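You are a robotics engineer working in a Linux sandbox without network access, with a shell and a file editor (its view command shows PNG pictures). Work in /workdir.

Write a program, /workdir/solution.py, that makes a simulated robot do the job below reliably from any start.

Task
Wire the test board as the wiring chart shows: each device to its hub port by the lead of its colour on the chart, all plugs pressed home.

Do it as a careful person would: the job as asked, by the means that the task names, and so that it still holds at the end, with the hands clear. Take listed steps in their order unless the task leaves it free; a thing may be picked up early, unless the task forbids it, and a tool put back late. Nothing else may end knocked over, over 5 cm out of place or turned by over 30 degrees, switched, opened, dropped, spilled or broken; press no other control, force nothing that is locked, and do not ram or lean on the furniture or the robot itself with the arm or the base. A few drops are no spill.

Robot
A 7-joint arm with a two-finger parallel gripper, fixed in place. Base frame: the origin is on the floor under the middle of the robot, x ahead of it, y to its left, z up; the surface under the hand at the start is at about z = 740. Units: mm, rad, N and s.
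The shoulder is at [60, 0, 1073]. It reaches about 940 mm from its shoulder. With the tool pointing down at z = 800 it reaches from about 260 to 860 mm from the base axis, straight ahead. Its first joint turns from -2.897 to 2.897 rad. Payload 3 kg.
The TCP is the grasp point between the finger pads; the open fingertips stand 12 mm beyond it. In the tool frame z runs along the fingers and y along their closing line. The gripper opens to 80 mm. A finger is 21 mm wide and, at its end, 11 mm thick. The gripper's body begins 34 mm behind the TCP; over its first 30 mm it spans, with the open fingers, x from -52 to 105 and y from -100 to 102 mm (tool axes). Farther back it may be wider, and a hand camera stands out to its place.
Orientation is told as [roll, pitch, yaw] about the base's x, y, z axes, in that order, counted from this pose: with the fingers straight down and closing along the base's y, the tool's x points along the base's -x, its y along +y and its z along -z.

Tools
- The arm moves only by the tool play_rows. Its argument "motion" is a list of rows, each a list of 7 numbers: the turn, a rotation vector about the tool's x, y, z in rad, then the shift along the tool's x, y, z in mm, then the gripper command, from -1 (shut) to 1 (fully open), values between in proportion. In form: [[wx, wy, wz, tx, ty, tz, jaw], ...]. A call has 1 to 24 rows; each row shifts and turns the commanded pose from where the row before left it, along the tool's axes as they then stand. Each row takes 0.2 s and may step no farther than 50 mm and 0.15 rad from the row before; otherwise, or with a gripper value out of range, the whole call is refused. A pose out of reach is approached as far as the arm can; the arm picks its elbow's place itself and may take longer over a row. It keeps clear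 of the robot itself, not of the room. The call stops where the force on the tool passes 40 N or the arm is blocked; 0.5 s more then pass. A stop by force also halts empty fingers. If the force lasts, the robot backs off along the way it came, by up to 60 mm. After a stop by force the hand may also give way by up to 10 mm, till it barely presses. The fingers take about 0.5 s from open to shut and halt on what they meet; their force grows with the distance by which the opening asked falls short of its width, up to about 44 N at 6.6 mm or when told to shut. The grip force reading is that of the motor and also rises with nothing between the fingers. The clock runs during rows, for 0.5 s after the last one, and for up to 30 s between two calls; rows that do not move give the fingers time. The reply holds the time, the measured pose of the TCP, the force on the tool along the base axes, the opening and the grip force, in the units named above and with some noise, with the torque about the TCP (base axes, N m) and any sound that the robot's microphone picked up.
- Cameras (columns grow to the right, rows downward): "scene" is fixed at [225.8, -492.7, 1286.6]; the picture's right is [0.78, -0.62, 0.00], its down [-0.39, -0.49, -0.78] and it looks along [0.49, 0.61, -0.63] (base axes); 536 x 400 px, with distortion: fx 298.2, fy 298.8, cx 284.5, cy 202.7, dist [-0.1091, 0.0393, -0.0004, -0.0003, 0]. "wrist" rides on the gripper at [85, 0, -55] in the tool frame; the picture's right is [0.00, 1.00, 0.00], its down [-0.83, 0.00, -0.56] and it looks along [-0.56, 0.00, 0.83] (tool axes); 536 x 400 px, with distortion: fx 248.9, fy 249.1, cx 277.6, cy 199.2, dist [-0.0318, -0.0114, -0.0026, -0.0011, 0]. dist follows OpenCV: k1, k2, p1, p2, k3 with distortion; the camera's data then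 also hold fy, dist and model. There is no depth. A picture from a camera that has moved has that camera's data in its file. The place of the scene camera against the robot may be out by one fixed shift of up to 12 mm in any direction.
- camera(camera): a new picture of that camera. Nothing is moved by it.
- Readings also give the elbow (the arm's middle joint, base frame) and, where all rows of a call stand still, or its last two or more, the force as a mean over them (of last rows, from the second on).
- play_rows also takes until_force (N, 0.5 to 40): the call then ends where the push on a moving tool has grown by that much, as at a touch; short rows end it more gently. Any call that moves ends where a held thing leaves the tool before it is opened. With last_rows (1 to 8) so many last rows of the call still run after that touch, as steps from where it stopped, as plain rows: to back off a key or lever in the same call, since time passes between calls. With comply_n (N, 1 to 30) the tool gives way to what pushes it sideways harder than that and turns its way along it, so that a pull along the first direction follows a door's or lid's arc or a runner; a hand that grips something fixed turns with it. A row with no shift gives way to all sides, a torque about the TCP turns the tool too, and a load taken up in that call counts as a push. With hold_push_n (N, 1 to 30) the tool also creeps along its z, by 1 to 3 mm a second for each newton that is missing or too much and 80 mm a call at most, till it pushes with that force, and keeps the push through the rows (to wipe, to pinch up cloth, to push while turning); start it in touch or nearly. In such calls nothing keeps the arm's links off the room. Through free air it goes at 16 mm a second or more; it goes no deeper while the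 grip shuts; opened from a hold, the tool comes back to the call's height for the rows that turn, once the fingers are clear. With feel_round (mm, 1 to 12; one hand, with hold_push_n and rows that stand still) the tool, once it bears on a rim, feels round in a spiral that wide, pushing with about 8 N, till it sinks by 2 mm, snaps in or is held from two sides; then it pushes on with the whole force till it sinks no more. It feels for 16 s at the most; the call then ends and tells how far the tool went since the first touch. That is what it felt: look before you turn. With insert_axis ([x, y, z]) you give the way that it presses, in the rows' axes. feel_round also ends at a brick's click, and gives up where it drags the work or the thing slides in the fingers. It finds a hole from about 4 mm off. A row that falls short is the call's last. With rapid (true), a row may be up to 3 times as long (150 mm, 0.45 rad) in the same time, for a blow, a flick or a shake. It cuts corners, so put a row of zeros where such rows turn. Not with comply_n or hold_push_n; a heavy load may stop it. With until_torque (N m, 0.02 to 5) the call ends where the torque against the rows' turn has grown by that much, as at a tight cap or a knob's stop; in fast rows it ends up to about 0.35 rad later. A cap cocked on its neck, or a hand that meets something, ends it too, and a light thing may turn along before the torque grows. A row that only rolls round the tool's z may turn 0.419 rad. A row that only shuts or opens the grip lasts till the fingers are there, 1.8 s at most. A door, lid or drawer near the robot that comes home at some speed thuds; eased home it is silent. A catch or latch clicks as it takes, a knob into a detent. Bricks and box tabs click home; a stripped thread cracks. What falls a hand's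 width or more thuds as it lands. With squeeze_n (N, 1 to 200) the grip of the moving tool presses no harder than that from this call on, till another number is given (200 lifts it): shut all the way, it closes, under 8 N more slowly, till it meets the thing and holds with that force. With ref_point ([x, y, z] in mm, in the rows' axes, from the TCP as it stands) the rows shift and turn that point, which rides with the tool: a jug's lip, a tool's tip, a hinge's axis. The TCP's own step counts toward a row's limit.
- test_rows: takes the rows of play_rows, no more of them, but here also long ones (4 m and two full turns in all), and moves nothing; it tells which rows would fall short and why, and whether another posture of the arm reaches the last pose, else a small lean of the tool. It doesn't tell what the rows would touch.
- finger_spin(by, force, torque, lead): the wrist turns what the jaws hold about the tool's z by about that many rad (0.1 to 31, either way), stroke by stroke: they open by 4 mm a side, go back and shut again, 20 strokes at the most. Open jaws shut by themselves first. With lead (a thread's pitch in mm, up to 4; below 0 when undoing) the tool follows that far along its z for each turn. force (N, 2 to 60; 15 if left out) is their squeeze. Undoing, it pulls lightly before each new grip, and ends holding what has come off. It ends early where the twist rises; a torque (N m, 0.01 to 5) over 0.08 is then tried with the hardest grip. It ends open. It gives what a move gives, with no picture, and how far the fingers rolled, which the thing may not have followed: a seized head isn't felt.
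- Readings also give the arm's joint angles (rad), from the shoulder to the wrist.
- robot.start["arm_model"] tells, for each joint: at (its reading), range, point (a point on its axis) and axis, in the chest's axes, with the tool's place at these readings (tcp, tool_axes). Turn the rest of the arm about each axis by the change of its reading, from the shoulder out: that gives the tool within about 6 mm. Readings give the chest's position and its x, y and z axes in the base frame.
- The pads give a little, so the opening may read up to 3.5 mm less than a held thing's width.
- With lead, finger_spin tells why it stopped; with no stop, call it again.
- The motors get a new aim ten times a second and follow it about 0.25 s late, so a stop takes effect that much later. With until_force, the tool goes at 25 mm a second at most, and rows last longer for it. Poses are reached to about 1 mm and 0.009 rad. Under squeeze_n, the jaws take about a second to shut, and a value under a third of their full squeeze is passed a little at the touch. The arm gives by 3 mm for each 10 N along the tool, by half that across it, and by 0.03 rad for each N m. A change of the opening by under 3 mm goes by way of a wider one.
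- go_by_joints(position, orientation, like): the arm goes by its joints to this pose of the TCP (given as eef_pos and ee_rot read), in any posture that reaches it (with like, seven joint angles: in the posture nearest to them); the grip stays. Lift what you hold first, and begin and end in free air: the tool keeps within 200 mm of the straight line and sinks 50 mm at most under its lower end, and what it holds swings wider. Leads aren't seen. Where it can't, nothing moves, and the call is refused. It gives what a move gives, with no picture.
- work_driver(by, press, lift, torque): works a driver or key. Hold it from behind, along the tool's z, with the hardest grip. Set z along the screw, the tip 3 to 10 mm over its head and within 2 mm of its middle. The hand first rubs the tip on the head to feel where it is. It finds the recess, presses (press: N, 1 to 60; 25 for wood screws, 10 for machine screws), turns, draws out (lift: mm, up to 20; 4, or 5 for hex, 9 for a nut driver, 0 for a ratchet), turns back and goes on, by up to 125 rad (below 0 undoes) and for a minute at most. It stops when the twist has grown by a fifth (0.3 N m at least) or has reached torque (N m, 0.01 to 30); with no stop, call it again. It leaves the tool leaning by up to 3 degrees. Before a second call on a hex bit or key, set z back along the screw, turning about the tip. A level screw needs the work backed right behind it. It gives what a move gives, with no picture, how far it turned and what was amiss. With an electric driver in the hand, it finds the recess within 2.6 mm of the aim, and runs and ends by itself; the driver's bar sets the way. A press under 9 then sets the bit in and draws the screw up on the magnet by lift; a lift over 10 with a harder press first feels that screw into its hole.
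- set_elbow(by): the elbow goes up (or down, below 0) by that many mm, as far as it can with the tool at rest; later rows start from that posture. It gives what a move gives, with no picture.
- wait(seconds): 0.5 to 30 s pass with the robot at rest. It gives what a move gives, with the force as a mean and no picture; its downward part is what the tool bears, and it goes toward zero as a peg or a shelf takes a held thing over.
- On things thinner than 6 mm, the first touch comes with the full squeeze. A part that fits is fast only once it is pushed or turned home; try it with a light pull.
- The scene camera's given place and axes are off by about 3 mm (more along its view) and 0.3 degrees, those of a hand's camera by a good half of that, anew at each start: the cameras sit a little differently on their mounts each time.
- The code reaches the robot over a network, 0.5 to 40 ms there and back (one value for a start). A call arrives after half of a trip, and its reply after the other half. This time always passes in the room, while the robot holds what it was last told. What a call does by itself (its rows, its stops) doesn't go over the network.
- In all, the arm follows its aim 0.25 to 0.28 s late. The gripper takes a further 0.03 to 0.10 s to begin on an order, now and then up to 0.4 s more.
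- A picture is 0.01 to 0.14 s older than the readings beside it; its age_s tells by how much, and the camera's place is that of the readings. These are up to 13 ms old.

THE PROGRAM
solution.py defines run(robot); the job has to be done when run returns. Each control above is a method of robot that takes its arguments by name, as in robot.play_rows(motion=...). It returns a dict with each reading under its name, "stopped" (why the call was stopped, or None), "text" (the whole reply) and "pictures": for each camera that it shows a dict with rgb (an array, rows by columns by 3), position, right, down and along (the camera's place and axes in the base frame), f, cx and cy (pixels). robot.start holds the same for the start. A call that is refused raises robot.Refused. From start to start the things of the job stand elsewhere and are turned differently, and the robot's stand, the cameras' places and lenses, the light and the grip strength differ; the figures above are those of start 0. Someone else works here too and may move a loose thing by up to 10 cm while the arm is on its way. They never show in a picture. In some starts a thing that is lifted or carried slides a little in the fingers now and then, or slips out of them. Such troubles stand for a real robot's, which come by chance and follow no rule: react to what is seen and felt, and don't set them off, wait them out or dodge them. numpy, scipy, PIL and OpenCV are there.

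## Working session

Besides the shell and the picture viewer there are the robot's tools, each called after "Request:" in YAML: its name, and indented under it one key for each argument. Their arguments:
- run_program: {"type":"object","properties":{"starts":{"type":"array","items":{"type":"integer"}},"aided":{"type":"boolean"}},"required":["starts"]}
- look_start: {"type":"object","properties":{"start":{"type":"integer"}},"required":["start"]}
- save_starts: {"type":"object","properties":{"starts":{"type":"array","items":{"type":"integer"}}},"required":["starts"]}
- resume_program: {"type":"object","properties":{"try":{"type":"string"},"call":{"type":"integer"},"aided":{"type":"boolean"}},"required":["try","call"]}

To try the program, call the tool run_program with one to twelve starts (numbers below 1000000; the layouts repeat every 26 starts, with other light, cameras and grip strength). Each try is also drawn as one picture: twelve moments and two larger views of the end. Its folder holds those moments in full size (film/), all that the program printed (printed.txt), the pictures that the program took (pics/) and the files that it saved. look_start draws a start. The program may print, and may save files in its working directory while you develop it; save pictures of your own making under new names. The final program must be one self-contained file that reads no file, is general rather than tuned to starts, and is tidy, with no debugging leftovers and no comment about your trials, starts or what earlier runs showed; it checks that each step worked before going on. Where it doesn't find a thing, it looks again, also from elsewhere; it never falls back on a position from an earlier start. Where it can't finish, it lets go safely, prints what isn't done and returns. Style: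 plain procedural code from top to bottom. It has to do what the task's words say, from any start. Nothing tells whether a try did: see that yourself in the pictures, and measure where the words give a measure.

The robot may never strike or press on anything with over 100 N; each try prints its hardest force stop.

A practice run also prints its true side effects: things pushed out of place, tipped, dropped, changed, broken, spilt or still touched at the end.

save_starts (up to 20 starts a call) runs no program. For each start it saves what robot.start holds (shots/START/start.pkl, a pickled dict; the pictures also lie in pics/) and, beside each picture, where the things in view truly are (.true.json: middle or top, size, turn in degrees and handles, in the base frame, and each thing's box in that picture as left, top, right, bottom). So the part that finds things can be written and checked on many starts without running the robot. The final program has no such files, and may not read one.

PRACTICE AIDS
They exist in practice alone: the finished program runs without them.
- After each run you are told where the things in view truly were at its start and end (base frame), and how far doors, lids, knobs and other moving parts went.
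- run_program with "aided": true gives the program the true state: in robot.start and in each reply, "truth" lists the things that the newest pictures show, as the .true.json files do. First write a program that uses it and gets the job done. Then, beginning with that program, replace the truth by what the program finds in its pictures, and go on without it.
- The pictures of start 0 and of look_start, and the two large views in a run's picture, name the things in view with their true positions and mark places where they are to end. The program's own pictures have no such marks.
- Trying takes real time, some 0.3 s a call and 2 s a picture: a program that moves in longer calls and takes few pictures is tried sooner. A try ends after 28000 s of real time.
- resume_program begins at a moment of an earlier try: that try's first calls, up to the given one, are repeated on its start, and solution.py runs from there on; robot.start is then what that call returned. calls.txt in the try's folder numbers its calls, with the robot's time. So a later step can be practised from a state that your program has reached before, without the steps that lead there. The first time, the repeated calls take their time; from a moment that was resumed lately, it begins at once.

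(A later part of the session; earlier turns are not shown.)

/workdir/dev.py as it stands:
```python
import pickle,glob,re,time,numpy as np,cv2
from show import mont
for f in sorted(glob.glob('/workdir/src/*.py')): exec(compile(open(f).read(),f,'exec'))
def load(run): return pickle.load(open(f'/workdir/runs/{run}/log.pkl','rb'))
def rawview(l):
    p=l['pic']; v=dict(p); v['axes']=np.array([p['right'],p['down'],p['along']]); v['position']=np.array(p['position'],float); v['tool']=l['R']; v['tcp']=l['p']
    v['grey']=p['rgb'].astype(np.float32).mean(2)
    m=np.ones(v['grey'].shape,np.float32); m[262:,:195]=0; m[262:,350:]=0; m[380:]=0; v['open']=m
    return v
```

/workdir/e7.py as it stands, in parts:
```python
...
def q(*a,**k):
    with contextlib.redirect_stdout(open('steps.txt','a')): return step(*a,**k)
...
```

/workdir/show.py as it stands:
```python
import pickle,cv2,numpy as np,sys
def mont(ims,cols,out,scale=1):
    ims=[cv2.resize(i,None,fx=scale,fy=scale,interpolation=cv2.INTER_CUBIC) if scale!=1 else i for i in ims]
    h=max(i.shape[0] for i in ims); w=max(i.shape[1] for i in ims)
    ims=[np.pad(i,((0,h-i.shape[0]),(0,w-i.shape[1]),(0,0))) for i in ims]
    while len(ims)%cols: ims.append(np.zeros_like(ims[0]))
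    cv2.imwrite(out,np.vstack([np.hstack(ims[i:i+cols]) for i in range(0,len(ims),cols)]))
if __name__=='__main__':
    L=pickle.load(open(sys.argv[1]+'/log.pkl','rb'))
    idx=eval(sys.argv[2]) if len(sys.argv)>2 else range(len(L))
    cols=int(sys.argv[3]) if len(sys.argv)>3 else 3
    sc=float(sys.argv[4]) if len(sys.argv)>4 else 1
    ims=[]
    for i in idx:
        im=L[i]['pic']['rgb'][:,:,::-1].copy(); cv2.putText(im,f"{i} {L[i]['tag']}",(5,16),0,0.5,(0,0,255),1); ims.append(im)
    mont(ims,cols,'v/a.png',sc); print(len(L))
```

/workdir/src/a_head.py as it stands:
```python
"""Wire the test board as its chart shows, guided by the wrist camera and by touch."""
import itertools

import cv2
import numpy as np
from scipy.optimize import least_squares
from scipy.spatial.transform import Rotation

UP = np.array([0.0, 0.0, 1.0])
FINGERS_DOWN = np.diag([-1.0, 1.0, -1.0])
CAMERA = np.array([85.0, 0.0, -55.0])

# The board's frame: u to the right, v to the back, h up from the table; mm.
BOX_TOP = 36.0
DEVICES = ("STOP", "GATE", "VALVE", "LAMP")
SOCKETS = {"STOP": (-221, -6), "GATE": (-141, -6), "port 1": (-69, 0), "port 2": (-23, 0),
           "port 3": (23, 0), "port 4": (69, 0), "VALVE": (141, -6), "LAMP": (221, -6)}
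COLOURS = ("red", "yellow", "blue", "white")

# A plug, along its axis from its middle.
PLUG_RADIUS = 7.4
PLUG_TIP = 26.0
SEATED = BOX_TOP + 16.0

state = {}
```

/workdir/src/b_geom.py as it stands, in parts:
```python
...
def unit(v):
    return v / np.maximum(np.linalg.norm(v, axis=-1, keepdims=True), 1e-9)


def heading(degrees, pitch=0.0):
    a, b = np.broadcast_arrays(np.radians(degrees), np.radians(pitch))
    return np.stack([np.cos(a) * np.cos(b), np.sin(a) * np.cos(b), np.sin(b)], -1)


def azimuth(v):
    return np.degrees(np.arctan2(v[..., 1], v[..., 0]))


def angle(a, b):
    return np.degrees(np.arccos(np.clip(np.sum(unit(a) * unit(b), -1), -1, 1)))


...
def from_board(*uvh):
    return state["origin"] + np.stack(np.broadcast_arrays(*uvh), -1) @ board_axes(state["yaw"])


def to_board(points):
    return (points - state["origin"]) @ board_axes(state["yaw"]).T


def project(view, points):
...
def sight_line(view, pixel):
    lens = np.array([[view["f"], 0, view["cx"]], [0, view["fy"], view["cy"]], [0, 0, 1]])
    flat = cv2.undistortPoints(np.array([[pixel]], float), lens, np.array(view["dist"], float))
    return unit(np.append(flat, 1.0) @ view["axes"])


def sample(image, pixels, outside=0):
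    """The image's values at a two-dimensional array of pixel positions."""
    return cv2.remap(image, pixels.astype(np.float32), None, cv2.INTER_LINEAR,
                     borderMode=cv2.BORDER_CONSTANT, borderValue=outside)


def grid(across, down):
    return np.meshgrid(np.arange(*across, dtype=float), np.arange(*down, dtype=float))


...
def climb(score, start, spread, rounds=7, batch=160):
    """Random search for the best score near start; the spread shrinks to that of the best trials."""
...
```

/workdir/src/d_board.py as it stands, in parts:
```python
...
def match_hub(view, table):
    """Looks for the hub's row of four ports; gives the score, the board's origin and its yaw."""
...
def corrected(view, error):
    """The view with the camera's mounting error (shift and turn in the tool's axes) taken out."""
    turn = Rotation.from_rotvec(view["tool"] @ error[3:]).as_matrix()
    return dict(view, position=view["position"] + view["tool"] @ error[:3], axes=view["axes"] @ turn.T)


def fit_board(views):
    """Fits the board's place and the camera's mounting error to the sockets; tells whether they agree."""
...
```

```bash
cd /workdir && sed -i 's/(-221, -6)/(-220, -6)/; s/(-141, -6)/(-140, -6)/; s/(141, -6)/(140, -6)/; s/(221, -6)/(220, -6)/; s/BOX_TOP = 36.0/BOX_TOP = 36.5/; s/SEATED = BOX_TOP + 16.0/SEATED = 52.0/' src/a_head.py && cat > t_col.py <<'E'
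from dev import *
def ch(c): c=np.asarray(c,float)+4; return np.round([np.log(c[0]/c[1]),np.log(c[2]/c[1]),c[1]],2)
for s in (0,2,4,6,7,10,13,16,17):
    L=load(f'009_start{s}'); V=[dict(rawview(l),i=i) for i,l in enumerate(L)]
    sc,state['origin'],state['yaw']=match_hub(V[0],740)
    out=[]
    for i in (2,3,4,6):
        v=V[i]; u,w=grid((-200,200,4),(-220,-70,4)); px=project(v,from_board(u,w,0)); ok=sample(v['open'],px)>.99
        c=sample(v['rgb'],px)[ok].astype(float); out.append(ch(np.median(c,0)).tolist())
    sd=np.median(abs(np.log(c[:,0]/c[:,1])-np.median(np.log(c[:,0]/c[:,1]))))*1.5
    v=V[3]; u,w=grid((-250,250,4),(-46,-42,2)); c=sample(v['rgb'],project(v,from_board(u,w,6))).reshape(-1,3)
    t=np.array(out[1]); rel=lambda c:(lambda x:np.round([x[0]-t[0],x[1]-t[1],x[2]/t[2]],2).tolist())(ch(c))
    print(s,'table',out,round(sd,3),'\n   plate',rel(np.median(c,0)),end=' ')
    for col in COLOURS:
        cs=[]
        for p in L[3]['truth']:
            if p['name']==col+' plug':
                lead=[x for x in L[3]['truth'] if x['name']==col+' lead'][0]; c=np.array(p['centre']); d=heading(p['yaw']-90)
                if d@(c-lead['centre'])<0: d=-d
                cs+=list(sample(v['rgb'],project(v,(c+np.arange(-11,0)[:,None]*d)[None]))[0])
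        print(col[0],rel(np.median(cs,0)),end=' ')
    print()
E
python3 t_col.py
```

```text
0 table [[-0.2, -0.05, 138.0], [-0.22, -0.05, 120.0], [-0.21, -0.05, 137.0], [-0.22, -0.05, 120.0]] 0.054 
   plate [0.17, 0.06, 1.13] r [0.94, -0.03, 0.68] y [0.33, -0.41, 1.42] b [-0.2, 0.44, 0.99] w [0.21, 0.06, 1.58] 
2 table [[-0.2, -0.04, 141.0], [-0.21, -0.04, 130.0], [-0.22, -0.04, 143.0], [-0.19, -0.03, 153.0]] 0.04 
   plate [0.17, 0.07, 1.33] r [0.9, -0.02, 0.72] y [0.29, -0.29, 1.47] b [-0.14, 0.41, 1.09] w [0.19, 0.06, 0.82] 
4 table [[-0.11, -0.06, 144.0], [-0.14, -0.08, 141.0], [-0.14, -0.08, 153.0], [-0.11, -0.09, 139.0]] 0.049 
   plate [0.13, 0.09, 1.35] r [0.71, 0.02, 0.93] y [0.27, -0.39, 1.33] b [-0.09, 0.37, 1.21] w [0.14, 0.1, 1.63] 
6 table [[-0.12, -0.11, 122.0], [-0.15, -0.11, 111.0], [-0.15, -0.12, 129.0], [-0.14, -0.12, 121.0]] 0.037 
   plate [0.17, 0.07, 1.3] r [1.0, -0.08, 0.64] y [0.3, -0.35, 1.49] b [-0.23, 0.46, 1.04] w [0.17, 0.07, 1.57] 
7 table [[-0.16, -0.1, 141.0], [-0.16, -0.09, 133.0], [-0.13, -0.07, 150.0], [-0.15, -0.09, 145.0]] 0.033 
   plate [0.15, 0.07, 1.32] r [0.82, -0.02, 0.77] y [0.25, -0.15, 1.47] b [-0.08, 0.37, 1.16] w [0.16, 0.09, 1.56] 
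10 table [[-0.14, -0.09, 141.0], [-0.14, -0.1, 114.0], [-0.14, -0.11, 128.0], [-0.12, -0.09, 129.0]] 0.027 
   plate [0.13, 0.08, 1.29] r [0.81, -0.01, 0.73] y [0.25, -0.28, 1.32] b [-0.13, 0.41, 1.05] w [0.13, 0.08, 1.56] 
13 table [[-0.17, -0.05, 144.0], [-0.19, -0.07, 137.0], [-0.2, -0.06, 129.0], [-0.19, -0.06, 130.0]] 0.048 
   plate [0.14, 0.07, 1.25] r [0.81, -0.02, 0.77] y [0.25, -0.21, 1.41] b [-0.19, 0.43, 1.0] w [0.15, 0.08, 1.57] 
16 table [[-0.14, -0.1, 143.0], [-0.15, -0.12, 140.0], [-0.15, -0.11, 140.0], [-0.13, -0.12, 143.0]] 0.039 
   plate [0.15, 0.09, 1.2] r [0.84, -0.02, 0.7] y [0.24, -0.16, 1.38] b [-0.1, 0.4, 1.08] w [0.15, 0.1, 1.49] 
17 table [[-0.1, -0.1, 158.0], [-0.13, -0.11, 123.0], [-0.12, -0.11, 128.0], [-0.11, -0.1, 136.0]] 0.039 
   plate [0.15, 0.08, 1.27] r [0.9, -0.03, 0.7] y [0.26, -0.23, 1.42] b [-0.09, 0.4, 1.09] w [0.17, 0.08, 1.54] 
```

```bash
cd /workdir && cat > src/e_plug.py <<'E'


# ---------------------------------------------------------------- seeing plugs

def ramp(x, zero, one):
    return np.clip((x - zero) / (one - zero), 0, 1)


def shades(view):
    """Maps from 0 to 1 of how much each pixel looks like a lead's colour, the table or metal."""
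    if "shades" not in view:
        rgb = cv2.GaussianBlur(view["rgb"].astype(np.float32), (0, 0), 0.8) * state["balance"] + 8
        r, b = np.log(rgb[..., 0] / rgb[..., 1]), np.log(rgb[..., 2] / rgb[..., 1])
        green = state["table tint"]
        like_table = ((r * green[0] + b * green[1]) / (green @ green), abs(r * green[1] - b * green[0]) / np.hypot(*green))
        table = ramp(like_table[0], 0.3, 0.6) * ramp(like_table[1], 0.16, 0.1)
        light = rgb[..., 1] / np.median(rgb[..., 1][table >= np.quantile(table, 0.97)])
        red = ramp(r + 0.4 * np.minimum(b, 0), 0.18, 0.36)
        grey = ramp(np.hypot(r, b), 0.2, 0.1) * (1 - table)
        view["shades"] = {"red": red, "yellow": ramp(b, -0.13, -0.23) * ramp(r, -0.06, 0.02) * (1 - red),
                          "blue": ramp(b - r, 0.2, 0.36) * ramp(b, 0.04, 0.14), "white": grey * ramp(light, 0.95, 1.3),
                          "table": table, "metal": grey * ramp(light, 0.35, 0.6)}
        view["tones"] = cv2.GaussianBlur(np.sqrt(view["rgb"].astype(np.float32) + 8), (0, 0), 0.6)
    return view["shades"]


def plug_pixels(view, middles, axes, marks):
    """Pixels of marks (along the plug, sideways, toward the camera) on each of many plug poses."""
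    side = unit(np.cross(axes, view["position"] - middles))
    return project(view, middles[:, None] + marks @ np.stack([axes, side, np.cross(side, axes)], 1))


def marks_at(along, sideways):
    return np.array([(s, t, 0.0) for s in along for t in sideways])


PATCHES = (marks_at((-12, -8, -4, 0, 3), (-4.2, 0, 4.2)),     # coloured body
           marks_at((-18, -22, -26, -31), (0,)),              # neck and cable
           marks_at((9, 13), (-4.2, 0, 4.2)),                 # metal ring
           marks_at((-10, -4, 2, 10), (-10.5, 10.5)),         # beside the body
           marks_at((-22, -27), (-7, 7)),                     # beside the neck
           np.vstack([marks_at((22,), (-6.5, 6.5)), marks_at((31, 35), (0,))]))   # beyond the ring


def colour_score(view, colour, middles, axes):
    """How well the colours around each plug pose are those of a plug (0 where it is out of sight)."""
    maps = shades(view)
    pixels = plug_pixels(view, middles, axes, np.vstack(PATCHES))
    cuts = np.cumsum([len(p) for p in PATCHES])[:-1]
    body, neck, ring, flank, shoulder, beyond = (p.mean(1) for p in np.split(sample(maps[colour], pixels), cuts, 1))
    metal = sample(maps["metal"], pixels[:, cuts[1]:cuts[2]]).mean(1)
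    if colour != "white":
        metal = (metal + 1 - ring) / 2
    parts = (body, body, 0.2 + 0.8 * neck, metal, 1 - 0.8 * flank, 1 - 0.7 * shoulder, 1 - 0.7 * beyond)
    return np.prod(np.maximum(parts, 0.01), 0) ** (1 / 3) * (sample(view["open"], pixels[:, :cuts[2]]).mean(1) > 0.9)


def plug_outline():
    """Points on a plug's edges in runs of four, with the direction across each edge."""
    points, normals = [], []
    for (s0, r0), (s1, r1) in (((18, 2.8), (23, 2.8)), ((6.5, 7.4), (15, 7.4)), ((-3.5, 6.9), (4, 6.9)),
                               ((-13, 6.9), (-5.5, 6.9)), ((-17.5, 4.1), (-14.7, 6.2)), ((-25, 3.1), (-19, 3.4))):
        for sign, share in itertools.product((-1, 1), np.linspace(0, 1, 4)):
            points.append((s0 + share * (s1 - s0), sign * (r0 + share * (r1 - r0)), 0))
            normals.append(unit(np.array([r0 - r1, sign * (s1 - s0), 0])))
    for a in np.radians(np.linspace(-40, 40, 4)):
        points.append((23.2 + 2.8 * np.cos(a), 2.8 * np.sin(a), 0))
        normals.append((np.cos(a), np.sin(a), 0))
    near, far = np.linspace(-62, 62, 20), np.r_[np.linspace(112, 148, 4), np.linspace(212, 248, 4)]
    for s, arc in ((5.5, near), (16, near[[0, 1, 2, 4, 5, 8, 11, 14, 15, 17, 18, 19]]), (16, far)):
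        for a in np.radians(arc):
            points.append((s, PLUG_RADIUS * np.sin(a), PLUG_RADIUS * np.cos(a)))
            normals.append((1, 0, 0))
    return np.array(points), np.array(normals)


OUTLINE = plug_outline()


def edge_score(view, middles, axes, width=0.8):
    """How much contrast lies across the edges of each plug pose, from 0 to 1."""
    shades(view)
    points, normals = OUTLINE
    step = width * np.linalg.norm(view["position"] - middles.mean(0)) / view["f"] * normals
    inner, outer = (sample(view["tones"], plug_pixels(view, middles, axes, points + k * step)) for k in (-1, 1))
    contrast = np.linalg.norm((outer - inner).reshape(len(middles), -1, 4, 3).mean(2), axis=2)
    return (contrast / (contrast + 2.5 * width)).mean(1)


def plug_score(views, colour, middles, axes, edges=True):
    """The mean score in the two views that show each pose best."""
    scores = np.array([colour_score(view, colour, middles, axes) for view in views])
    if edges:
        scores = scores * (0.5 + np.array([edge_score(view, middles, axes) for view in views]))
    return np.sort(scores, 0)[-2:].mean(0) * 0.7 + scores.mean(0) * 0.3


def refine_plug(views, plug, flat, spread=3.0):
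    """Fits a plug's pose to the views, either lying flat on the table or free in space."""
    def poses(x):
        height = np.full(len(x), PLUG_RADIUS) if flat else np.maximum(x[:, 3], PLUG_RADIUS)
        return from_board(x[:, 0], x[:, 1], height), heading(x[:, 2], 0 if flat else x[:, 4])

    u, v, h = to_board(plug["middle"])
    start = [u, v, azimuth(plug["axis"]), h, 90 - angle(plug["axis"], UP)][:3 if flat else 5]
    best, score = climb(lambda x: plug_score(views, plug["colour"], *poses(x)), start,
                        (spread * np.array([1, 1, 3, 1.3, 4]))[:len(start)], rounds=6 if flat else 9, batch=96)
    middle, axis = poses(best[None])
    return dict(plug, middle=middle[0], axis=axis[0], flat=flat, score=score)


def plug_guesses(views, colour):
    """Rough poses along the sight lines to patches of the colour that are as thick as a plug."""
    heights, yaws, pitches = (a.ravel() for a in np.meshgrid(
        (7.4, 14, 22, 30, 38, 45, 55, 66, 80), np.arange(0, 360, 18), (-60, -30, 0, 30)))
    sound = (heights + 20 * np.sin(np.radians(pitches)) > 0) & ((heights > 10) | (pitches == 0))
    heights, axes = heights[sound], heading(yaws[sound], pitches[sound])
    guesses = []
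    for view in views:
        mask = ((shades(view)[colour] > 0.5) & (view["open"] > 0)).astype(np.uint8)
        depth = cv2.GaussianBlur(cv2.distanceTransform(mask, cv2.DIST_L2, 5), (0, 0), 1.0)
        for row, column in np.argwhere((depth > 1.8) & (depth == cv2.dilate(depth, np.ones((9, 9))))):
            line = sight_line(view, (column, row))
            reach = (state["origin"][2] + heights - view["position"][2]) / min(line[2], -0.2)
            u, v, _ = to_board(view["position"] + reach.mean() * line)
            if abs(u) < 480 and -420 < v < 110 and 3.2 < depth[row, column] * reach.mean() * (line @ view["axes"][2]) / view["f"] < 10:
                middles = view["position"] + reach[:, None] * line + (1 if colour == "white" else 5) * axes
                scores = plug_score(views, colour, middles, axes, edges=False)
                best = np.argmax(scores)
                guesses.append({"colour": colour, "middle": middles[best], "axis": axes[best], "score": scores[best]})
    return sorted(guesses, key=lambda plug: -plug["score"])


def find_plugs(views, colour):
    """Plugs of that colour, the surest first."""
    tried, found = [], []
    for guess in plug_guesses(views, colour):
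        if guess["score"] < 0.25 or len(tried) == 6:
            break
        if all(np.linalg.norm(guess["middle"] - other) > 14 for other in tried):
            tried.append(guess["middle"])
            fits = []
            for sign in (1, -1) if colour == "white" else (1,):
                free = refine_plug(views, dict(guess, axis=sign * guess["axis"]), flat=False)
                flat = refine_plug(views, free, flat=True, spread=1.5)
                fits.append(flat if flat["score"] > free["score"] - 0.03 else free)
            found.append(max(fits, key=lambda plug: plug["score"]))
    found.sort(key=lambda plug: -plug["score"])
    return [plug for i, plug in enumerate(found)
            if all(np.linalg.norm(plug["middle"] - better["middle"]) > 13 for better in found[:i])]


def learn_colours(views):
    """Takes the white balance from the board's grey plate and the table's tint from the ground before it."""
    def median_colour(u, v, h):
        seen = []
        for view in views:
            pixels = project(view, from_board(u, v, h))
            seen.append(sample(view["rgb"], pixels)[sample(view["open"], pixels) > 0.9].astype(np.float32) + 4)
        seen = np.vstack(seen)
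        return np.median(seen / seen[:, 1:2], 0)

    state["balance"] = 1 / median_colour(*grid((-250, 250, 4), (-47, -41, 2)), 6)
    table = median_colour(*grid((-220, 220, 5), (-220, -70, 5)), 0) * state["balance"]
    state["table tint"] = np.log(table[[0, 2]]).astype(np.float32)
E
cat >> dev.py <<'E'
def true_plugs(truths):
    out={}
    for tr in truths:
        for p in tr or []:
            if p['name'].endswith(' plug'):
                out[p['name'],tuple(np.round(np.array(p['centre'])/4))]=p
    return list(out.values())
def compare(found,T,col):
    res=[]
    for f in found:
        c=[p for p in T if p['name']==col+' plug']
        p=min(c,key=lambda p:np.linalg.norm(f['middle']-p['centre']),default=None)
        e=np.linalg.norm(f['middle']-p['centre']) if p else 99
        if e<12:
            da=(azimuth(f['axis'])-p['yaw']+90+90)%180-90
            res.append(f"{f['score']:.2f}{'F' if f['flat'] else 'T'}(e{e:.1f} a{da:.0f} t{angle(f['axis'],-UP):.0f}/{p['tilt']} d{azimuth(f['axis'])-state['yaw']+90:.0f})")
        else: res.append(f"FALSE {f['score']:.2f} {np.round(to_board(f['middle'])).astype(int).tolist()}")
    return ' '.join(res)
E
cat > t_plug.py <<'E'
from dev import *
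for s in (0,2,4,6,7,10,13,16,17):
    L=load(f'009_start{s}'); V=[dict(rawview(l),i=i) for i,l in enumerate(L)]
    sc,state['origin'],state['yaw']=match_hub(V[0],740)
    ok=fit_board(V[1:]); V=[corrected(v,state['camera error']) for v in V]; learn_colours(V[1:])
    T=true_plugs([l['truth'] for l in L])
    for col in COLOURS:
        t=time.time(); f=find_plugs([V[i] for i in (0,2,3,4,5)],col)
        print(s,col[0],f'{time.time()-t:.1f}s',compare(f,T,col))
E
python3 t_plug.py
```

```text
0 r 1.3s 0.84T(e10.7 a1 t119/95 d153) 0.80F(e1.4 a0 t90/90 d-11) FALSE 0.55 [-18, -34, 34] FALSE 0.55 [-7, -45, 28]
0 y 1.8s 0.90F(e0.9 a1 t90/90 d2) 0.88F(e0.9 a-1 t90/90 d182) FALSE 0.50 [156, 44, 37] FALSE 0.42 [-372, -197, 18] FALSE 0.40 [7, -74, 14]
0 b 2.9s 0.92F(e1.0 a-1 t90/90 d179) 0.80F(e1.1 a1 t90/90 d-6) FALSE 0.74 [124, 104, 25] FALSE 0.63 [-117, -28, 7]
0 w 6.7s 0.93F(e1.1 a-1 t90/90 d176) 0.87F(e1.0 a0 t90/90 d-3) FALSE 0.58 [-246, -44, 7] FALSE 0.53 [-70, 136, 7] FALSE 0.52 [-68, 120, 20] FALSE 0.51 [97, -41, 7]
2 r 2.1s 0.98F(e0.7 a1 t90/90 d180) 0.84T(e1.6 a-6 t109/90 d-9) FALSE 0.36 [-143, 35, 31]
2 y 3.0s 0.96F(e0.6 a0 t90/90 d11) 0.85T(e0.9 a4 t107/90 d195) FALSE 0.47 [154, 27, 49] FALSE 0.37 [-426, -188, 7] FALSE 0.36 [-244, 14, 30] FALSE 0.34 [-379, -197, 7]
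2 b 5.6s 0.87F(e1.3 a6 t90/88 d177) 0.83F(e0.2 a1 t90/90 d-1) FALSE 0.72 [91, 112, 16] FALSE 0.63 [91, 100, 29] FALSE 0.63 [-119, -27, 7] FALSE 0.55 [-163, -33, 21]
2 w 18.1s 0.92F(e0.6 a-0 t90/90 d-1) 0.76F(e0.5 a-0 t90/90 d179) FALSE 0.54 [-104, 106, 21] FALSE 0.51 [81, 95, 16] FALSE 0.50 [172, -42, 7]
4 r 1.1s 0.95F(e0.7 a0 t90/90 d-1) 0.78T(e1.5 a8 t114/90 d187)
4 y 2.4s 0.92F(e0.9 a0 t90/90 d181) 0.78F(e1.9 a-1 t90/90 d0) FALSE 0.46 [158, 43, 39] FALSE 0.40 [-370, -192, 17] FALSE 0.36 [-56, -118, 7] FALSE 0.33 [-83, -116, 7]
4 b 11.0s 0.88F(e0.7 a4 t90/88 d-51) 0.83T(e2.3 a4 t114/90 d186) FALSE 0.65 [-119, -27, 9] FALSE 0.64 [86, 90, 23] FALSE 0.58 [-162, -33, 21]
4 w 11.0s 0.86F(e1.3 a-0 t90/90 d5) 0.81F(e0.6 a-1 t90/90 d184) FALSE 0.53 [178, -41, 7] FALSE 0.52 [247, -43, 7] FALSE 0.47 [256, -31, 20]
6 r 0.8s 0.98F(e0.7 a-0 t90/90 d205) 0.79F(e0.8 a-1 t90/90 d-2)
6 y 2.9s 0.96F(e0.3 a0 t90/90 d-11) 0.80T(e1.4 a6 t102/90 d186) FALSE 0.70 [-240, -78, 23] FALSE 0.53 [158, 39, 37] FALSE 0.42 [78, -52, 7]
6 b 2.1s 0.82F(e0.9 a-0 t90/90 d180) 0.82F(e0.4 a0 t90/90 d0) FALSE 0.37 [-134, -145, 7] FALSE 0.35 [-161, 1, 7]
6 w 12.6s 0.88F(e0.7 a-0 t90/90 d-0) 0.84F(e0.7 a-1 t90/90 d179) FALSE 0.54 [183, -42, 7] FALSE 0.50 [97, -40, 7] FALSE 0.48 [-96, -41, 7]
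7 r 1.1s 1.03F(e0.7 a-1 t90/89 d-114) 0.77F(e0.9 a-2 t90/90 d-11) FALSE 0.33 [-142, 31, 38]
7 y 2.3s 1.02F(e0.9 a-1 t90/90 d-2) 0.80F(e0.9 a1 t90/90 d179) FALSE 0.56 [153, 41, 28] FALSE 0.50 [-229, -54, 7] FALSE 0.40 [-196, -11, 7] FALSE 0.36 [-239, 6, 39]
7 b 2.9s 0.94F(e1.1 a-0 t90/90 d3) 0.84T(e0.8 a1 t103/90 d184) FALSE 0.61 [-100, 117, 25] FALSE 0.60 [-121, -27, 7] FALSE 0.57 [-162, -33, 19]
7 w 8.3s 0.90F(e1.0 a-1 t90/90 d188) 0.87F(e0.8 a0 t90/90 d9) FALSE 0.54 [-150, -43, 7] FALSE 0.53 [-247, -42, 7] FALSE 0.49 [87, 148, 15]
10 r 0.8s 1.02F(e0.7 a2 t90/89 d208) 0.81T(e3.1 a-7 t108/90 d7)
10 y 1.9s 0.93F(e0.8 a-0 t90/90 d179) 0.80F(e1.3 a1 t90/90 d11) FALSE 0.46 [158, 33, 41] FALSE 0.44 [157, 46, 35] FALSE 0.39 [46, -116, 7]
10 b 2.1s 0.87F(e0.5 a0 t90/90 d180) 0.79F(e0.6 a2 t90/90 d1) FALSE 0.61 [-121, -25, 7] FALSE 0.58 [-161, -32, 18]
10 w 9.4s 0.91F(e0.5 a1 t90/90 d-8) 0.78F(e0.7 a-1 t90/90 d170) FALSE 0.54 [250, -43, 7] FALSE 0.52 [199, -10, 27] FALSE 0.50 [177, -41, 7] FALSE 0.49 [119, 135, 20]
13 r 0.9s 0.91F(e0.7 a-0 t90/90 d177) 0.81F(e1.1 a-0 t90/90 d-0)
13 y 2.3s 0.89F(e0.9 a1 t90/90 d0) 0.87F(e1.2 a-1 t90/90 d179) FALSE 0.42 [155, 44, 37] FALSE 0.40 [-431, -191, 15] FALSE 0.37 [-371, -192, 19] FALSE 0.35 [-414, -196, 7]
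13 b 9.5s 0.92F(e1.1 a-0 t90/90 d189) 0.77T(e2.3 a-3 t111/90 d6) FALSE 0.67 [58, 106, 25] FALSE 0.60 [-117, -27, 7] FALSE 0.53 [-162, -27, 7]
13 w 12.9s 0.84F(e1.5 a-1 t90/90 d175) 0.84F(e0.6 a0 t90/90 d-5) FALSE 0.48 [177, -42, 7] FALSE 0.47 [250, -29, 24] FALSE 0.45 [107, -40, 7]
16 r 0.8s 0.98F(e0.8 a-0 t90/90 d187) 0.85F(e0.5 a0 t90/90 d7)
16 y 1.8s 0.93F(e0.6 a1 t90/90 d-4) 0.88F(e0.3 a1 t90/90 d177) FALSE 0.50 [153, 35, 38] FALSE 0.30 [-214, -1, 63] FALSE 0.20 [-414, -192, 7]
16 b 2.5s 1.00F(e0.7 a3 t90/89 d-27) 0.79T(e3.0 a8 t116/90 d174) FALSE 0.72 [129, 137, 25] FALSE 0.60 [-122, -28, 7] FALSE 0.57 [-162, -33, 19]
16 w 7.1s 0.91F(e0.8 a-1 t90/90 d192) 0.89F(e0.2 a-0 t90/90 d13) FALSE 0.61 [-321, -44, 12] FALSE 0.48 [180, -42, 7] FALSE 0.48 [97, 133, 14]
17 r 1.4s 0.98F(e0.6 a1 t90/90 d175) 0.84T(e1.4 a-5 t107/90 d-11) FALSE 0.38 [-142, 32, 34]
17 y 1.9s 1.01F(e0.7 a2 t90/89 d12) 0.89F(e1.1 a2 t90/90 d179) FALSE 0.40 [-243, 5, 33] FALSE 0.39 [-424, -191, 22] FALSE 0.37 [-372, -194, 16] FALSE 0.36 [-416, -198, 7]
17 b 2.2s 0.81F(e0.8 a4 t90/88 d-84) 0.80F(e0.9 a1 t90/90 d-1) FALSE 0.61 [-120, -25, 7] FALSE 0.54 [-162, -27, 7] FALSE 0.42 [-162, 12, 32]
17 w 12.9s 0.95F(e0.5 a-1 t90/90 d-16) 0.90F(e1.7 a0 t90/90 d165) FALSE 0.58 [250, -42, 7] FALSE 0.56 [178, -38, 7] FALSE 0.55 [108, -41, 7] FALSE 0.52 [76, -41, 7]
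```

```bash
cd /workdir && python3 - <<'E'
import re
s=open('src/e_plug.py').read()
s=s.replace('''def marks_at(along, sideways):
    return np.array([(s, t, 0.0) for s in along for t in sideways])
''','''def marks_at(along, sideways, radius=0.0):
    return np.array([(s, t, np.sqrt(max(radius ** 2 - t ** 2, 0))) for s in along for t in sideways])
''')
s=s.replace("marks_at((-12, -8, -4, 0, 3), (-4.2, 0, 4.2)),     #","marks_at((-12, -8, -4, 0, 3), (-4.2, 0, 4.2), 6.9),  #")
s=s.replace("marks_at((9, 13), (-4.2, 0, 4.2)),                 #","marks_at((8.5, 13), (-4.2, 0, 4.2), 7.4),          #")
open('src/e_plug.py','w').write(s)
E
cat > t_plug.py <<'E'
from dev import *
import os,sys
from multiprocessing import Pool
cv2.setNumThreads(1)
def prep(s):
    L=load(f'009_start{s}'); V=[dict(rawview(l),i=i) for i,l in enumerate(L)]
    sc,state['origin'],state['yaw']=match_hub(V[0],740)
    ok=fit_board(V[1:]); V=[corrected(v,state['camera error']) for v in V]; learn_colours(V[1:])
    return V,true_plugs([l['truth'] for l in L])
def one(s):
    V,T=prep(s); out=[]; F=[]
    W=[V[i] for i in (0,2,3,4,5)]
    for col in COLOURS:
        t=time.time(); f=find_plugs(W,col)
        out.append(f'{s} {col[0]} {time.time()-t:.0f}s '+compare(f[:4],T,col))
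        for p in f:
            e=min(np.linalg.norm(p['middle']-q['centre']) for q in T if q['name']==col+' plug')
            cs=np.array([colour_score(v,col,p['middle'][None],p['axis'][None])[0] for v in W]); es=np.array([edge_score(v,p['middle'][None],p['axis'][None])[0] for v in W])
            F.append((e<12,col,np.sort(cs)[-2:].mean().round(2),es[np.argsort(cs)[-2:]].mean().round(2)))
    return out,F
if __name__=='__main__':
    R=Pool(2).map(one,(0,2,4,6,7,10,13,16,17))
    for o,F in R: print('\n'.join(o))
    F=sum([f for o,f in R],[])
    for col in COLOURS:
        for tf in (True,False):
            a=np.array([f[2:] for f in F if f[0]==tf and f[1]==col],float); print(col,tf,np.quantile(a,[0,.5,1],axis=0).T.round(2).tolist())
E
OMP_NUM_THREADS=1 python3 t_plug.py | grep -E "T\(|True|False"
```

```text
0 r 2s 0.84T(e1.3 a-11 t101/95 d141) 0.84F(e1.0 a1 t90/90 d-11) FALSE 0.55 [-6, -45, 28] FALSE 0.48 [-22, -43, 53]
red True [[0.91, 1.0, 1.0], [0.41, 0.47, 0.62]]
red False [[0.45, 0.6, 0.69], [0.26, 0.27, 0.35]]
yellow True [[0.96, 1.0, 1.0], [0.36, 0.47, 0.56]]
yellow False [[0.34, 0.58, 0.75], [0.15, 0.27, 0.36]]
blue True [[0.99, 1.0, 1.0], [0.37, 0.45, 0.51]]
blue False [[0.53, 0.78, 0.86], [0.25, 0.3, 0.5]]
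white True [[0.92, 0.98, 1.0], [0.38, 0.45, 0.5]]
white False [[0.63, 0.7, 0.76], [0.2, 0.27, 0.37]]
```

```bash
cd /workdir && cat > src/f_hand.py <<'E'


def held_plug(view, middle, axis):
    """The pose, in the tool's axes, of the plug between the fingers; the search starts from the given one."""
    def poses(x):
        middles = np.stack([x[:, 0], x[:, 3], x[:, 1]], 1)
        axes = heading(x[:, 4], x[:, 2])
        return middles, axes

    def score(x, width):
        middles, axes = poses(x)
        astray = np.cross(middles - middle, axes)[:, 1] ** 2 / 12 ** 2 + (x[:, 3] / 8) ** 2 + (x[:, 4] / 30) ** 2
        return edge_score(view, view["tcp"] + middles @ view["tool"].T, axes @ view["tool"].T, width) - 0.1 * astray

    pitch = 90 - angle(axis, UP)
    across = np.array([-axis[2], 0, axis[0]])
    starts = np.array([[*(middle + s * axis + t * across)[[0, 2]], pitch + turn, 0, 0] for s in np.arange(-12, 12.1, 1)
                       for t in (-3, 0, 3, 6) for turn in np.arange(-40, 41, 8)])
    rough = starts[np.argsort(-score(starts, 1.6))]
    fits = []
    for start in rough[:40]:
        if len(fits) < 3 and all(abs(start[:3] - other[:3]) @ (1, 1, 0.2) > 3.5 for other, _, _ in fits):
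            best, _ = climb(lambda x: score(x, 1.3), start, (1.2, 1.2, 5, 0.5, 1), rounds=5)
            fits.append((start, *climb(lambda x: score(x, 0.8), best, (0.6, 0.6, 2.5, 0.3, 0.6), rounds=8)))
    _, best, quality = max(fits, key=lambda fit: fit[2])
    middles, axes = poses(best[None])
    return middles[0], axes[0], quality
E
cat > t_hand.py <<'E'
from dev import *
L=load('007_start3'); V=[dict(rawview(l),i=i) for i,l in enumerate(L) if l['cam']=='wrist']
sc,state['origin'],state['yaw']=match_hub(V[0],740)
print(fit_board(V[:12]),state['origin'],state['camera error'].round(3)); learn_colours([corrected(v,state['camera error']) for v in V[:2]])
ims=[]
for run in ('007_start3','010_start3','011_start3'):
    for i,l in enumerate(load(run)):
        if l['cam']!='wrist' or not 5<l['opening']<16: continue
        c=[p for p in l['truth'] if 'plug' in p['name'] and np.linalg.norm(p['centre']-l['p'])<25]
        if not c: continue
        p=c[0]; v=corrected(rawview(l),state['camera error']); t=time.time()
        m,a,q=held_plug(v,np.array([-7.4,0,6]),heading(0,48)); dt=time.time()-t
        tm=l['R'].T@(p['centre']-l['p']); aw=l['R']@a
        sg=np.sign(aw@heading(state['yaw']))
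        print(run[:3],i,p['name'][0],f'{dt:.1f}s q{q:.2f}',m.round(1),'err',(m-tm).round(1),f"pitch {90-angle(a,UP):.1f} yaw {azimuth(a):.1f} tilt {sg*angle(aw,-UP):.1f}/{p['tilt']}")
        px=plug_pixels(v,(l['p']+l['R']@m)[None],aw[None],OUTLINE[0])[0]
        im=cv2.resize(v['rgb'][205:385,225:330,::-1],None,fx=3,fy=3,interpolation=cv2.INTER_CUBIC)
        for x,y in px: cv2.circle(im,(int((x-225+.5)*3),int((y-205+.5)*3)),1,(0,255,0),-1)
        ims.append(im)
mont(ims[::5][:10],5,'v/a.png')
E
python3 t_hand.py
```

```text
True [466.83134614 622.35536385 740.41223758] [ 0.003 -0.111 -0.375 -0.003 -0.003 -0.001]
007 6 y 0.2s q0.52 [-2.6  0.1  8.1] err [-1.7  0.1  1.1] pitch 42.6 yaw -1.8 tilt -5.6/5
007 7 y 0.2s q0.48 [-3.9  0.   8.5] err [-3.3  0.5  1.6] pitch 47.1 yaw -0.9 tilt -1.2/5
007 15 y 0.2s q0.50 [-3.4 -0.1  6.4] err [-0.1 -0.5 -0.1] pitch 52.6 yaw 0.9 tilt 5.4/9
007 16 y 0.2s q0.51 [-4.2 -0.1  6.7] err [-0.8  0.4  0. ] pitch 57.0 yaw 0.9 tilt 9.5/8
007 21 b 0.2s q0.58 [-4.5  0.3  8.9] err [ 0.4  0.5 -1.4] pitch 46.8 yaw -0.5 tilt -1.2/0
007 22 b 0.2s q0.58 [-4.4  0.2  9.5] err [ 0.3  0.2 -0.5] pitch 46.6 yaw -0.5 tilt -1.7/1
007 30 b 0.2s q0.57 [-3.7  0.2  4.8] err [-0.2  0.2 -0.7] pitch 41.5 yaw -0.6 tilt -6.8/8
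007 31 b 0.2s q0.58 [-4.   0.2  5. ] err [-0.2  0.2 -0.6] pitch 41.3 yaw -0.3 tilt -7.1/8
007 36 r 0.2s q0.58 [-4.   0.3  8.8] err [ 0.5  0.2 -1.5] pitch 46.3 yaw -0.5 tilt -1.6/0
007 37 r 0.2s q0.58 [-3.6 -0.5  8.6] err [ 0.7 -0.  -1.6] pitch 46.0 yaw -0.5 tilt -1.9/0
007 48 w 0.2s q0.47 [-5.7 -0.2 10.8] err [-2.2 -0.3  0.5] pitch 48.4 yaw -0.5 tilt 0.9/1
007 49 w 0.2s q0.47 [-4.7 -0.   9.7] err [-0.5  0.6 -0.8] pitch 49.5 yaw -0.7 tilt 1.7/1
007 54 w 0.2s q0.50 [-3.7  0.4 10. ] err [-0.3 -0.   0. ] pitch 47.1 yaw -0.3 tilt -0.8/0
007 55 w 0.2s q0.46 [-3.9 -0.1  9.2] err [-0.5 -0.5 -0.1] pitch 49.3 yaw 0.3 tilt 1.3/1
010 0 r 0.2s q0.53 [-8.3  0.1  5.9] err [-1.6  0.7 -0.4] pitch 47.7 yaw -1.8 tilt 1.1/0
010 1 r 0.2s q0.61 [-7.6  0.1  5.5] err [-0.3  0.5 -0.5] pitch 45.5 yaw -0.3 tilt -2.3/1
010 2 r 0.2s q0.60 [-8.9  0.   6.2] err [-1.8  0.3  0.1] pitch 48.5 yaw -0.7 tilt 1.9/1
010 3 r 0.2s q0.62 [-7.3  0.2  5.2] err [-0.5  0.3 -1.2] pitch 43.5 yaw -0.7 tilt -4.8/4
010 4 r 0.2s q0.51 [-5.4 -0.   4. ] err [ 1.5  0.9 -1.7] pitch 42.8 yaw -0.1 tilt -4.4/4
010 5 r 0.2s q0.61 [-7.4  0.2  5.2] err [-0.7 -0.2 -0.9] pitch 43.0 yaw -0.4 tilt -5.0/5
010 6 r 0.3s q0.59 [-6.   0.3  4.2] err [ 0.5 -0.2 -1.3] pitch 38.6 yaw -0.4 tilt -8.0/8
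010 7 r 0.2s q0.63 [-7.   0.2  4.5] err [-0.1  0.6 -1.5] pitch 39.1 yaw -0.3 tilt -8.9/9
010 8 r 0.2s q0.59 [-7.7  0.3  4.2] err [-0.4  0.6 -0.4] pitch 35.1 yaw -0.8 tilt -11.5/13
010 9 r 0.2s q0.60 [-6.4  0.5  3.8] err [-0.2  0.6 -1.4] pitch 35.0 yaw 0.4 tilt -13.0/14
010 10 r 0.2s q0.56 [-7.3  0.1  4.4] err [-1.  -0.2 -0.6] pitch 36.0 yaw -1.0 tilt -11.0/13
010 11 r 0.2s q0.62 [-7.5  0.   4.1] err [-0.8 -0.3 -0.7] pitch 35.6 yaw -0.8 tilt -12.4/13
010 12 r 0.2s q0.60 [-8.   0.3  4.6] err [-1.3  0.9 -0.4] pitch 35.4 yaw -0.6 tilt -6.1/7
010 13 r 0.2s q0.61 [-7.5  0.   4.1] err [-0.2  0.3 -1.1] pitch 35.0 yaw -0.6 tilt -8.0/9
010 14 r 0.2s q0.55 [-6.6 -0.1  3.5] err [-0.2  0.  -1.6] pitch 31.6 yaw -0.8 tilt -20.3/22
010 15 r 0.2s q0.56 [-7.2 -0.1  3.3] err [-0.9 -0.3 -1.3] pitch 32.3 yaw -0.7 tilt -20.8/24
010 16 r 0.2s q0.53 [-7.9  0.5  4. ] err [-1.4  0.4 -0.1] pitch 31.3 yaw 0.1 tilt -5.1/8
010 17 r 0.2s q0.57 [-8.   0.4  4.1] err [-1.5  0.7 -0.5] pitch 29.8 yaw -0.4 tilt -8.1/10
010 18 r 0.2s q0.55 [-9.   0.4  4.1] err [-2.1  0.6  0.3] pitch 27.9 yaw -0.1 tilt -29.3/33
010 19 r 0.2s q0.58 [-8.5  0.2  3.6] err [-1.5  0.1 -0.7] pitch 27.5 yaw -0.3 tilt -30.5/34
010 20 r 0.2s q0.54 [-8.5  0.3  3.2] err [-1.3 -0.1 -0.7] pitch 25.2 yaw -0.4 tilt -22.3/27
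010 21 r 0.2s q0.58 [-8.9  0.4  3.6] err [-2.6  0.4  0.1] pitch 25.7 yaw -0.2 tilt -22.8/28
011 0 r 0.2s q0.52 [-9.4  0.1  6.6] err [-3.   0.2  0.5] pitch 48.7 yaw -0.9 tilt 1.6/1
011 1 r 0.3s q0.61 [-7.2 -0.1  5.6] err [ 0.1  0.1 -0.4] pitch 46.5 yaw -0.8 tilt -0.8/1
011 2 r 0.2s q0.54 [-8.   0.2  5.5] err [-1.1  0.4 -1.1] pitch 47.1 yaw -1.9 tilt 1.6/1
011 3 r 0.2s q0.63 [-7.9  0.1  5.5] err [-0.7  0.5 -0.2] pitch 44.4 yaw -1.0 tilt -2.7/2
011 4 r 0.2s q0.54 [-8.3  0.3  5.7] err [-1.6 -0.5 -0.6] pitch 47.6 yaw -0.7 tilt 1.2/1
011 5 r 0.2s q0.62 [-6.5  0.3  5.2] err [-0.2  0.4 -1. ] pitch 45.8 yaw -0.9 tilt -1.0/0
011 6 r 0.2s q0.54 [-5.9  0.2  4.4] err [ 0.7  0.6 -1.9] pitch 46.5 yaw 0.3 tilt -0.7/1
011 7 r 0.2s q0.61 [-7.5 -0.   5.2] err [-0.5  0.4 -0.6] pitch 45.5 yaw -0.4 tilt -1.5/1
011 8 r 0.2s q0.50 [-9.   0.3  6.1] err [-2.2  0.1 -0.4] pitch 48.3 yaw -0.9 tilt 1.3/2
011 9 r 0.2s q0.64 [-7.6  0.3  5.4] err [-1.1  0.2 -0.3] pitch 44.1 yaw -0.5 tilt -3.1/2
011 10 r 0.3s q0.53 [-7.9  0.1  5.5] err [-1.3  0.6 -0.8] pitch 47.1 yaw -0.8 tilt 1.0/0
011 11 r 0.2s q0.63 [-7.7  0.2  5.6] err [-0.8 -0.2 -0.8] pitch 44.2 yaw -0.7 tilt -2.0/1
011 12 r 0.3s q0.40 [-8.8 -0.2  5.8] err [-2.3 -0.1  0.1] pitch 47.6 yaw 0.1 tilt 11.1/10
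011 13 r 0.3s q0.59 [-6.9  0.4  4.8] err [-0.2  0.2 -0.8] pitch 44.2 yaw 0.5 tilt 7.9/9
011 14 r 0.3s q0.56 [-9.   0.2  6.3] err [-2.6  0.1  0.4] pitch 48.5 yaw -0.1 tilt -6.6/10
011 15 r 0.3s q0.61 [-8.9  0.   6.1] err [-2.3  0.6 -0.1] pitch 48.2 yaw -0.4 tilt -7.0/10
```

View /workdir/v/a.png

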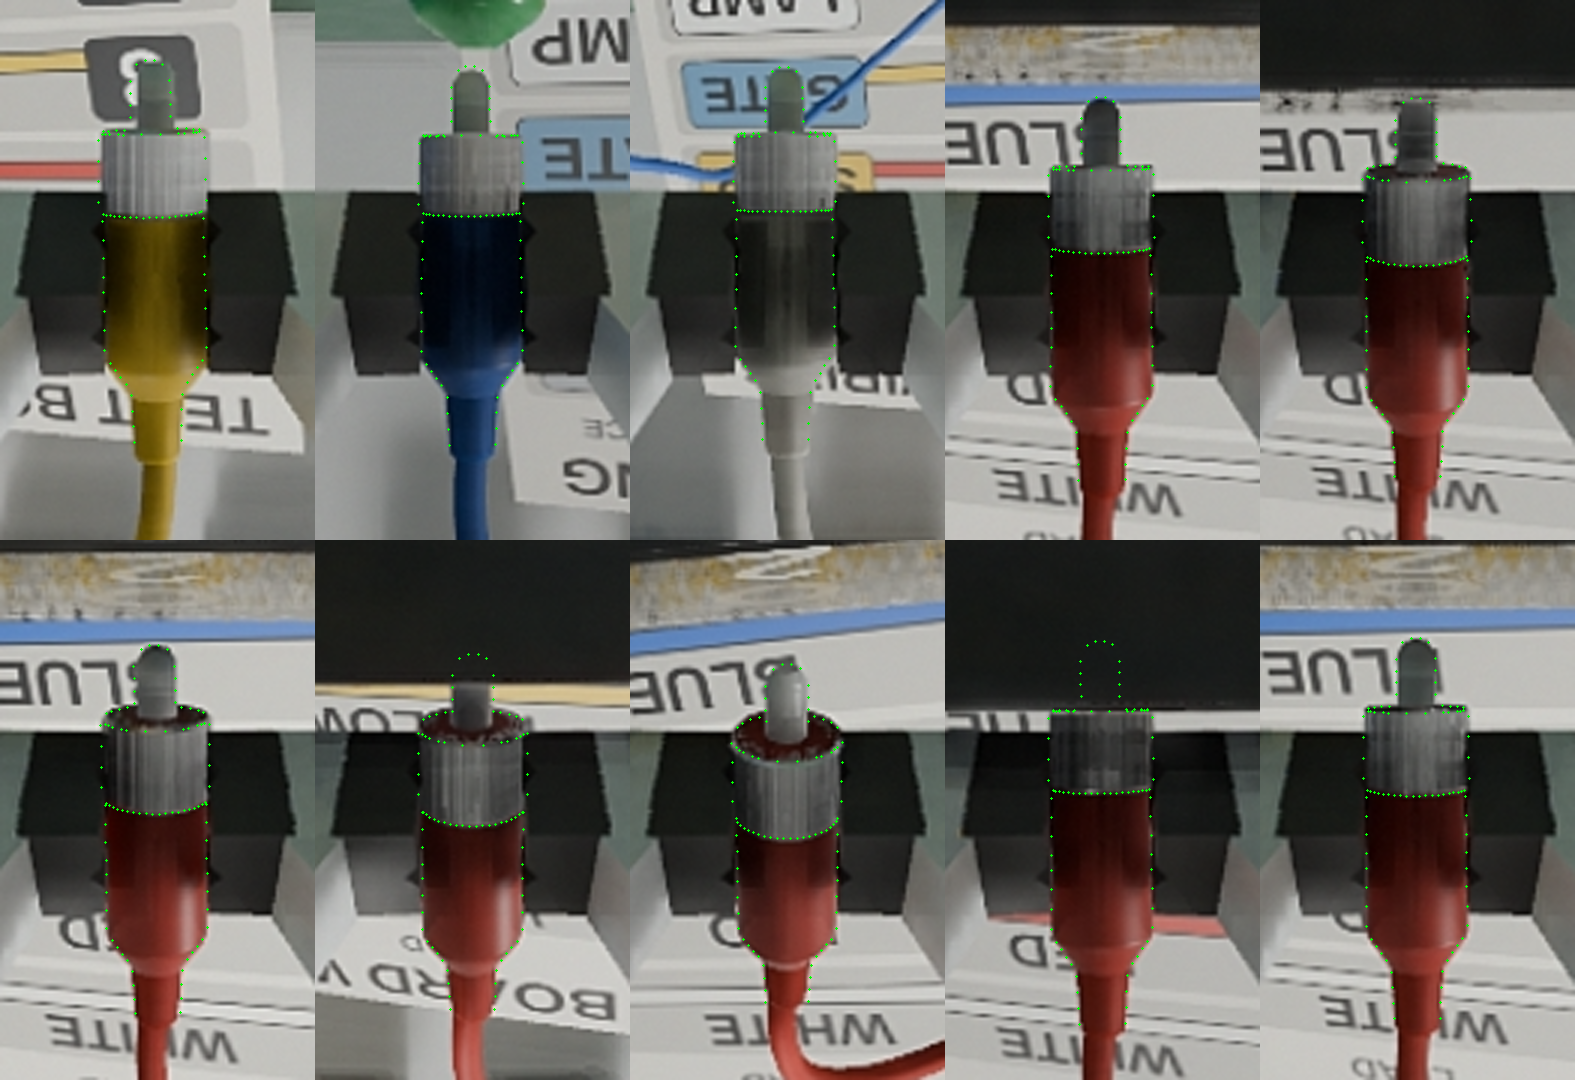

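```bash
cd /workdir && cat > t_cross.py <<'E'
from t_plug import *
ims=[]
for s in (0,2,4,6,7,10,13,16,17):
    V,T=prep(s)
    u,v=grid((-400,400,1.5),(120,-380,-1.5))
    ims.append(sample(V[0]['rgb'],project(V[0],from_board(u,v,3)))[:,:,::-1])
mont(ims,3,'v/a.png')
E
python3 t_cross.py
```

```text
(no output)
```

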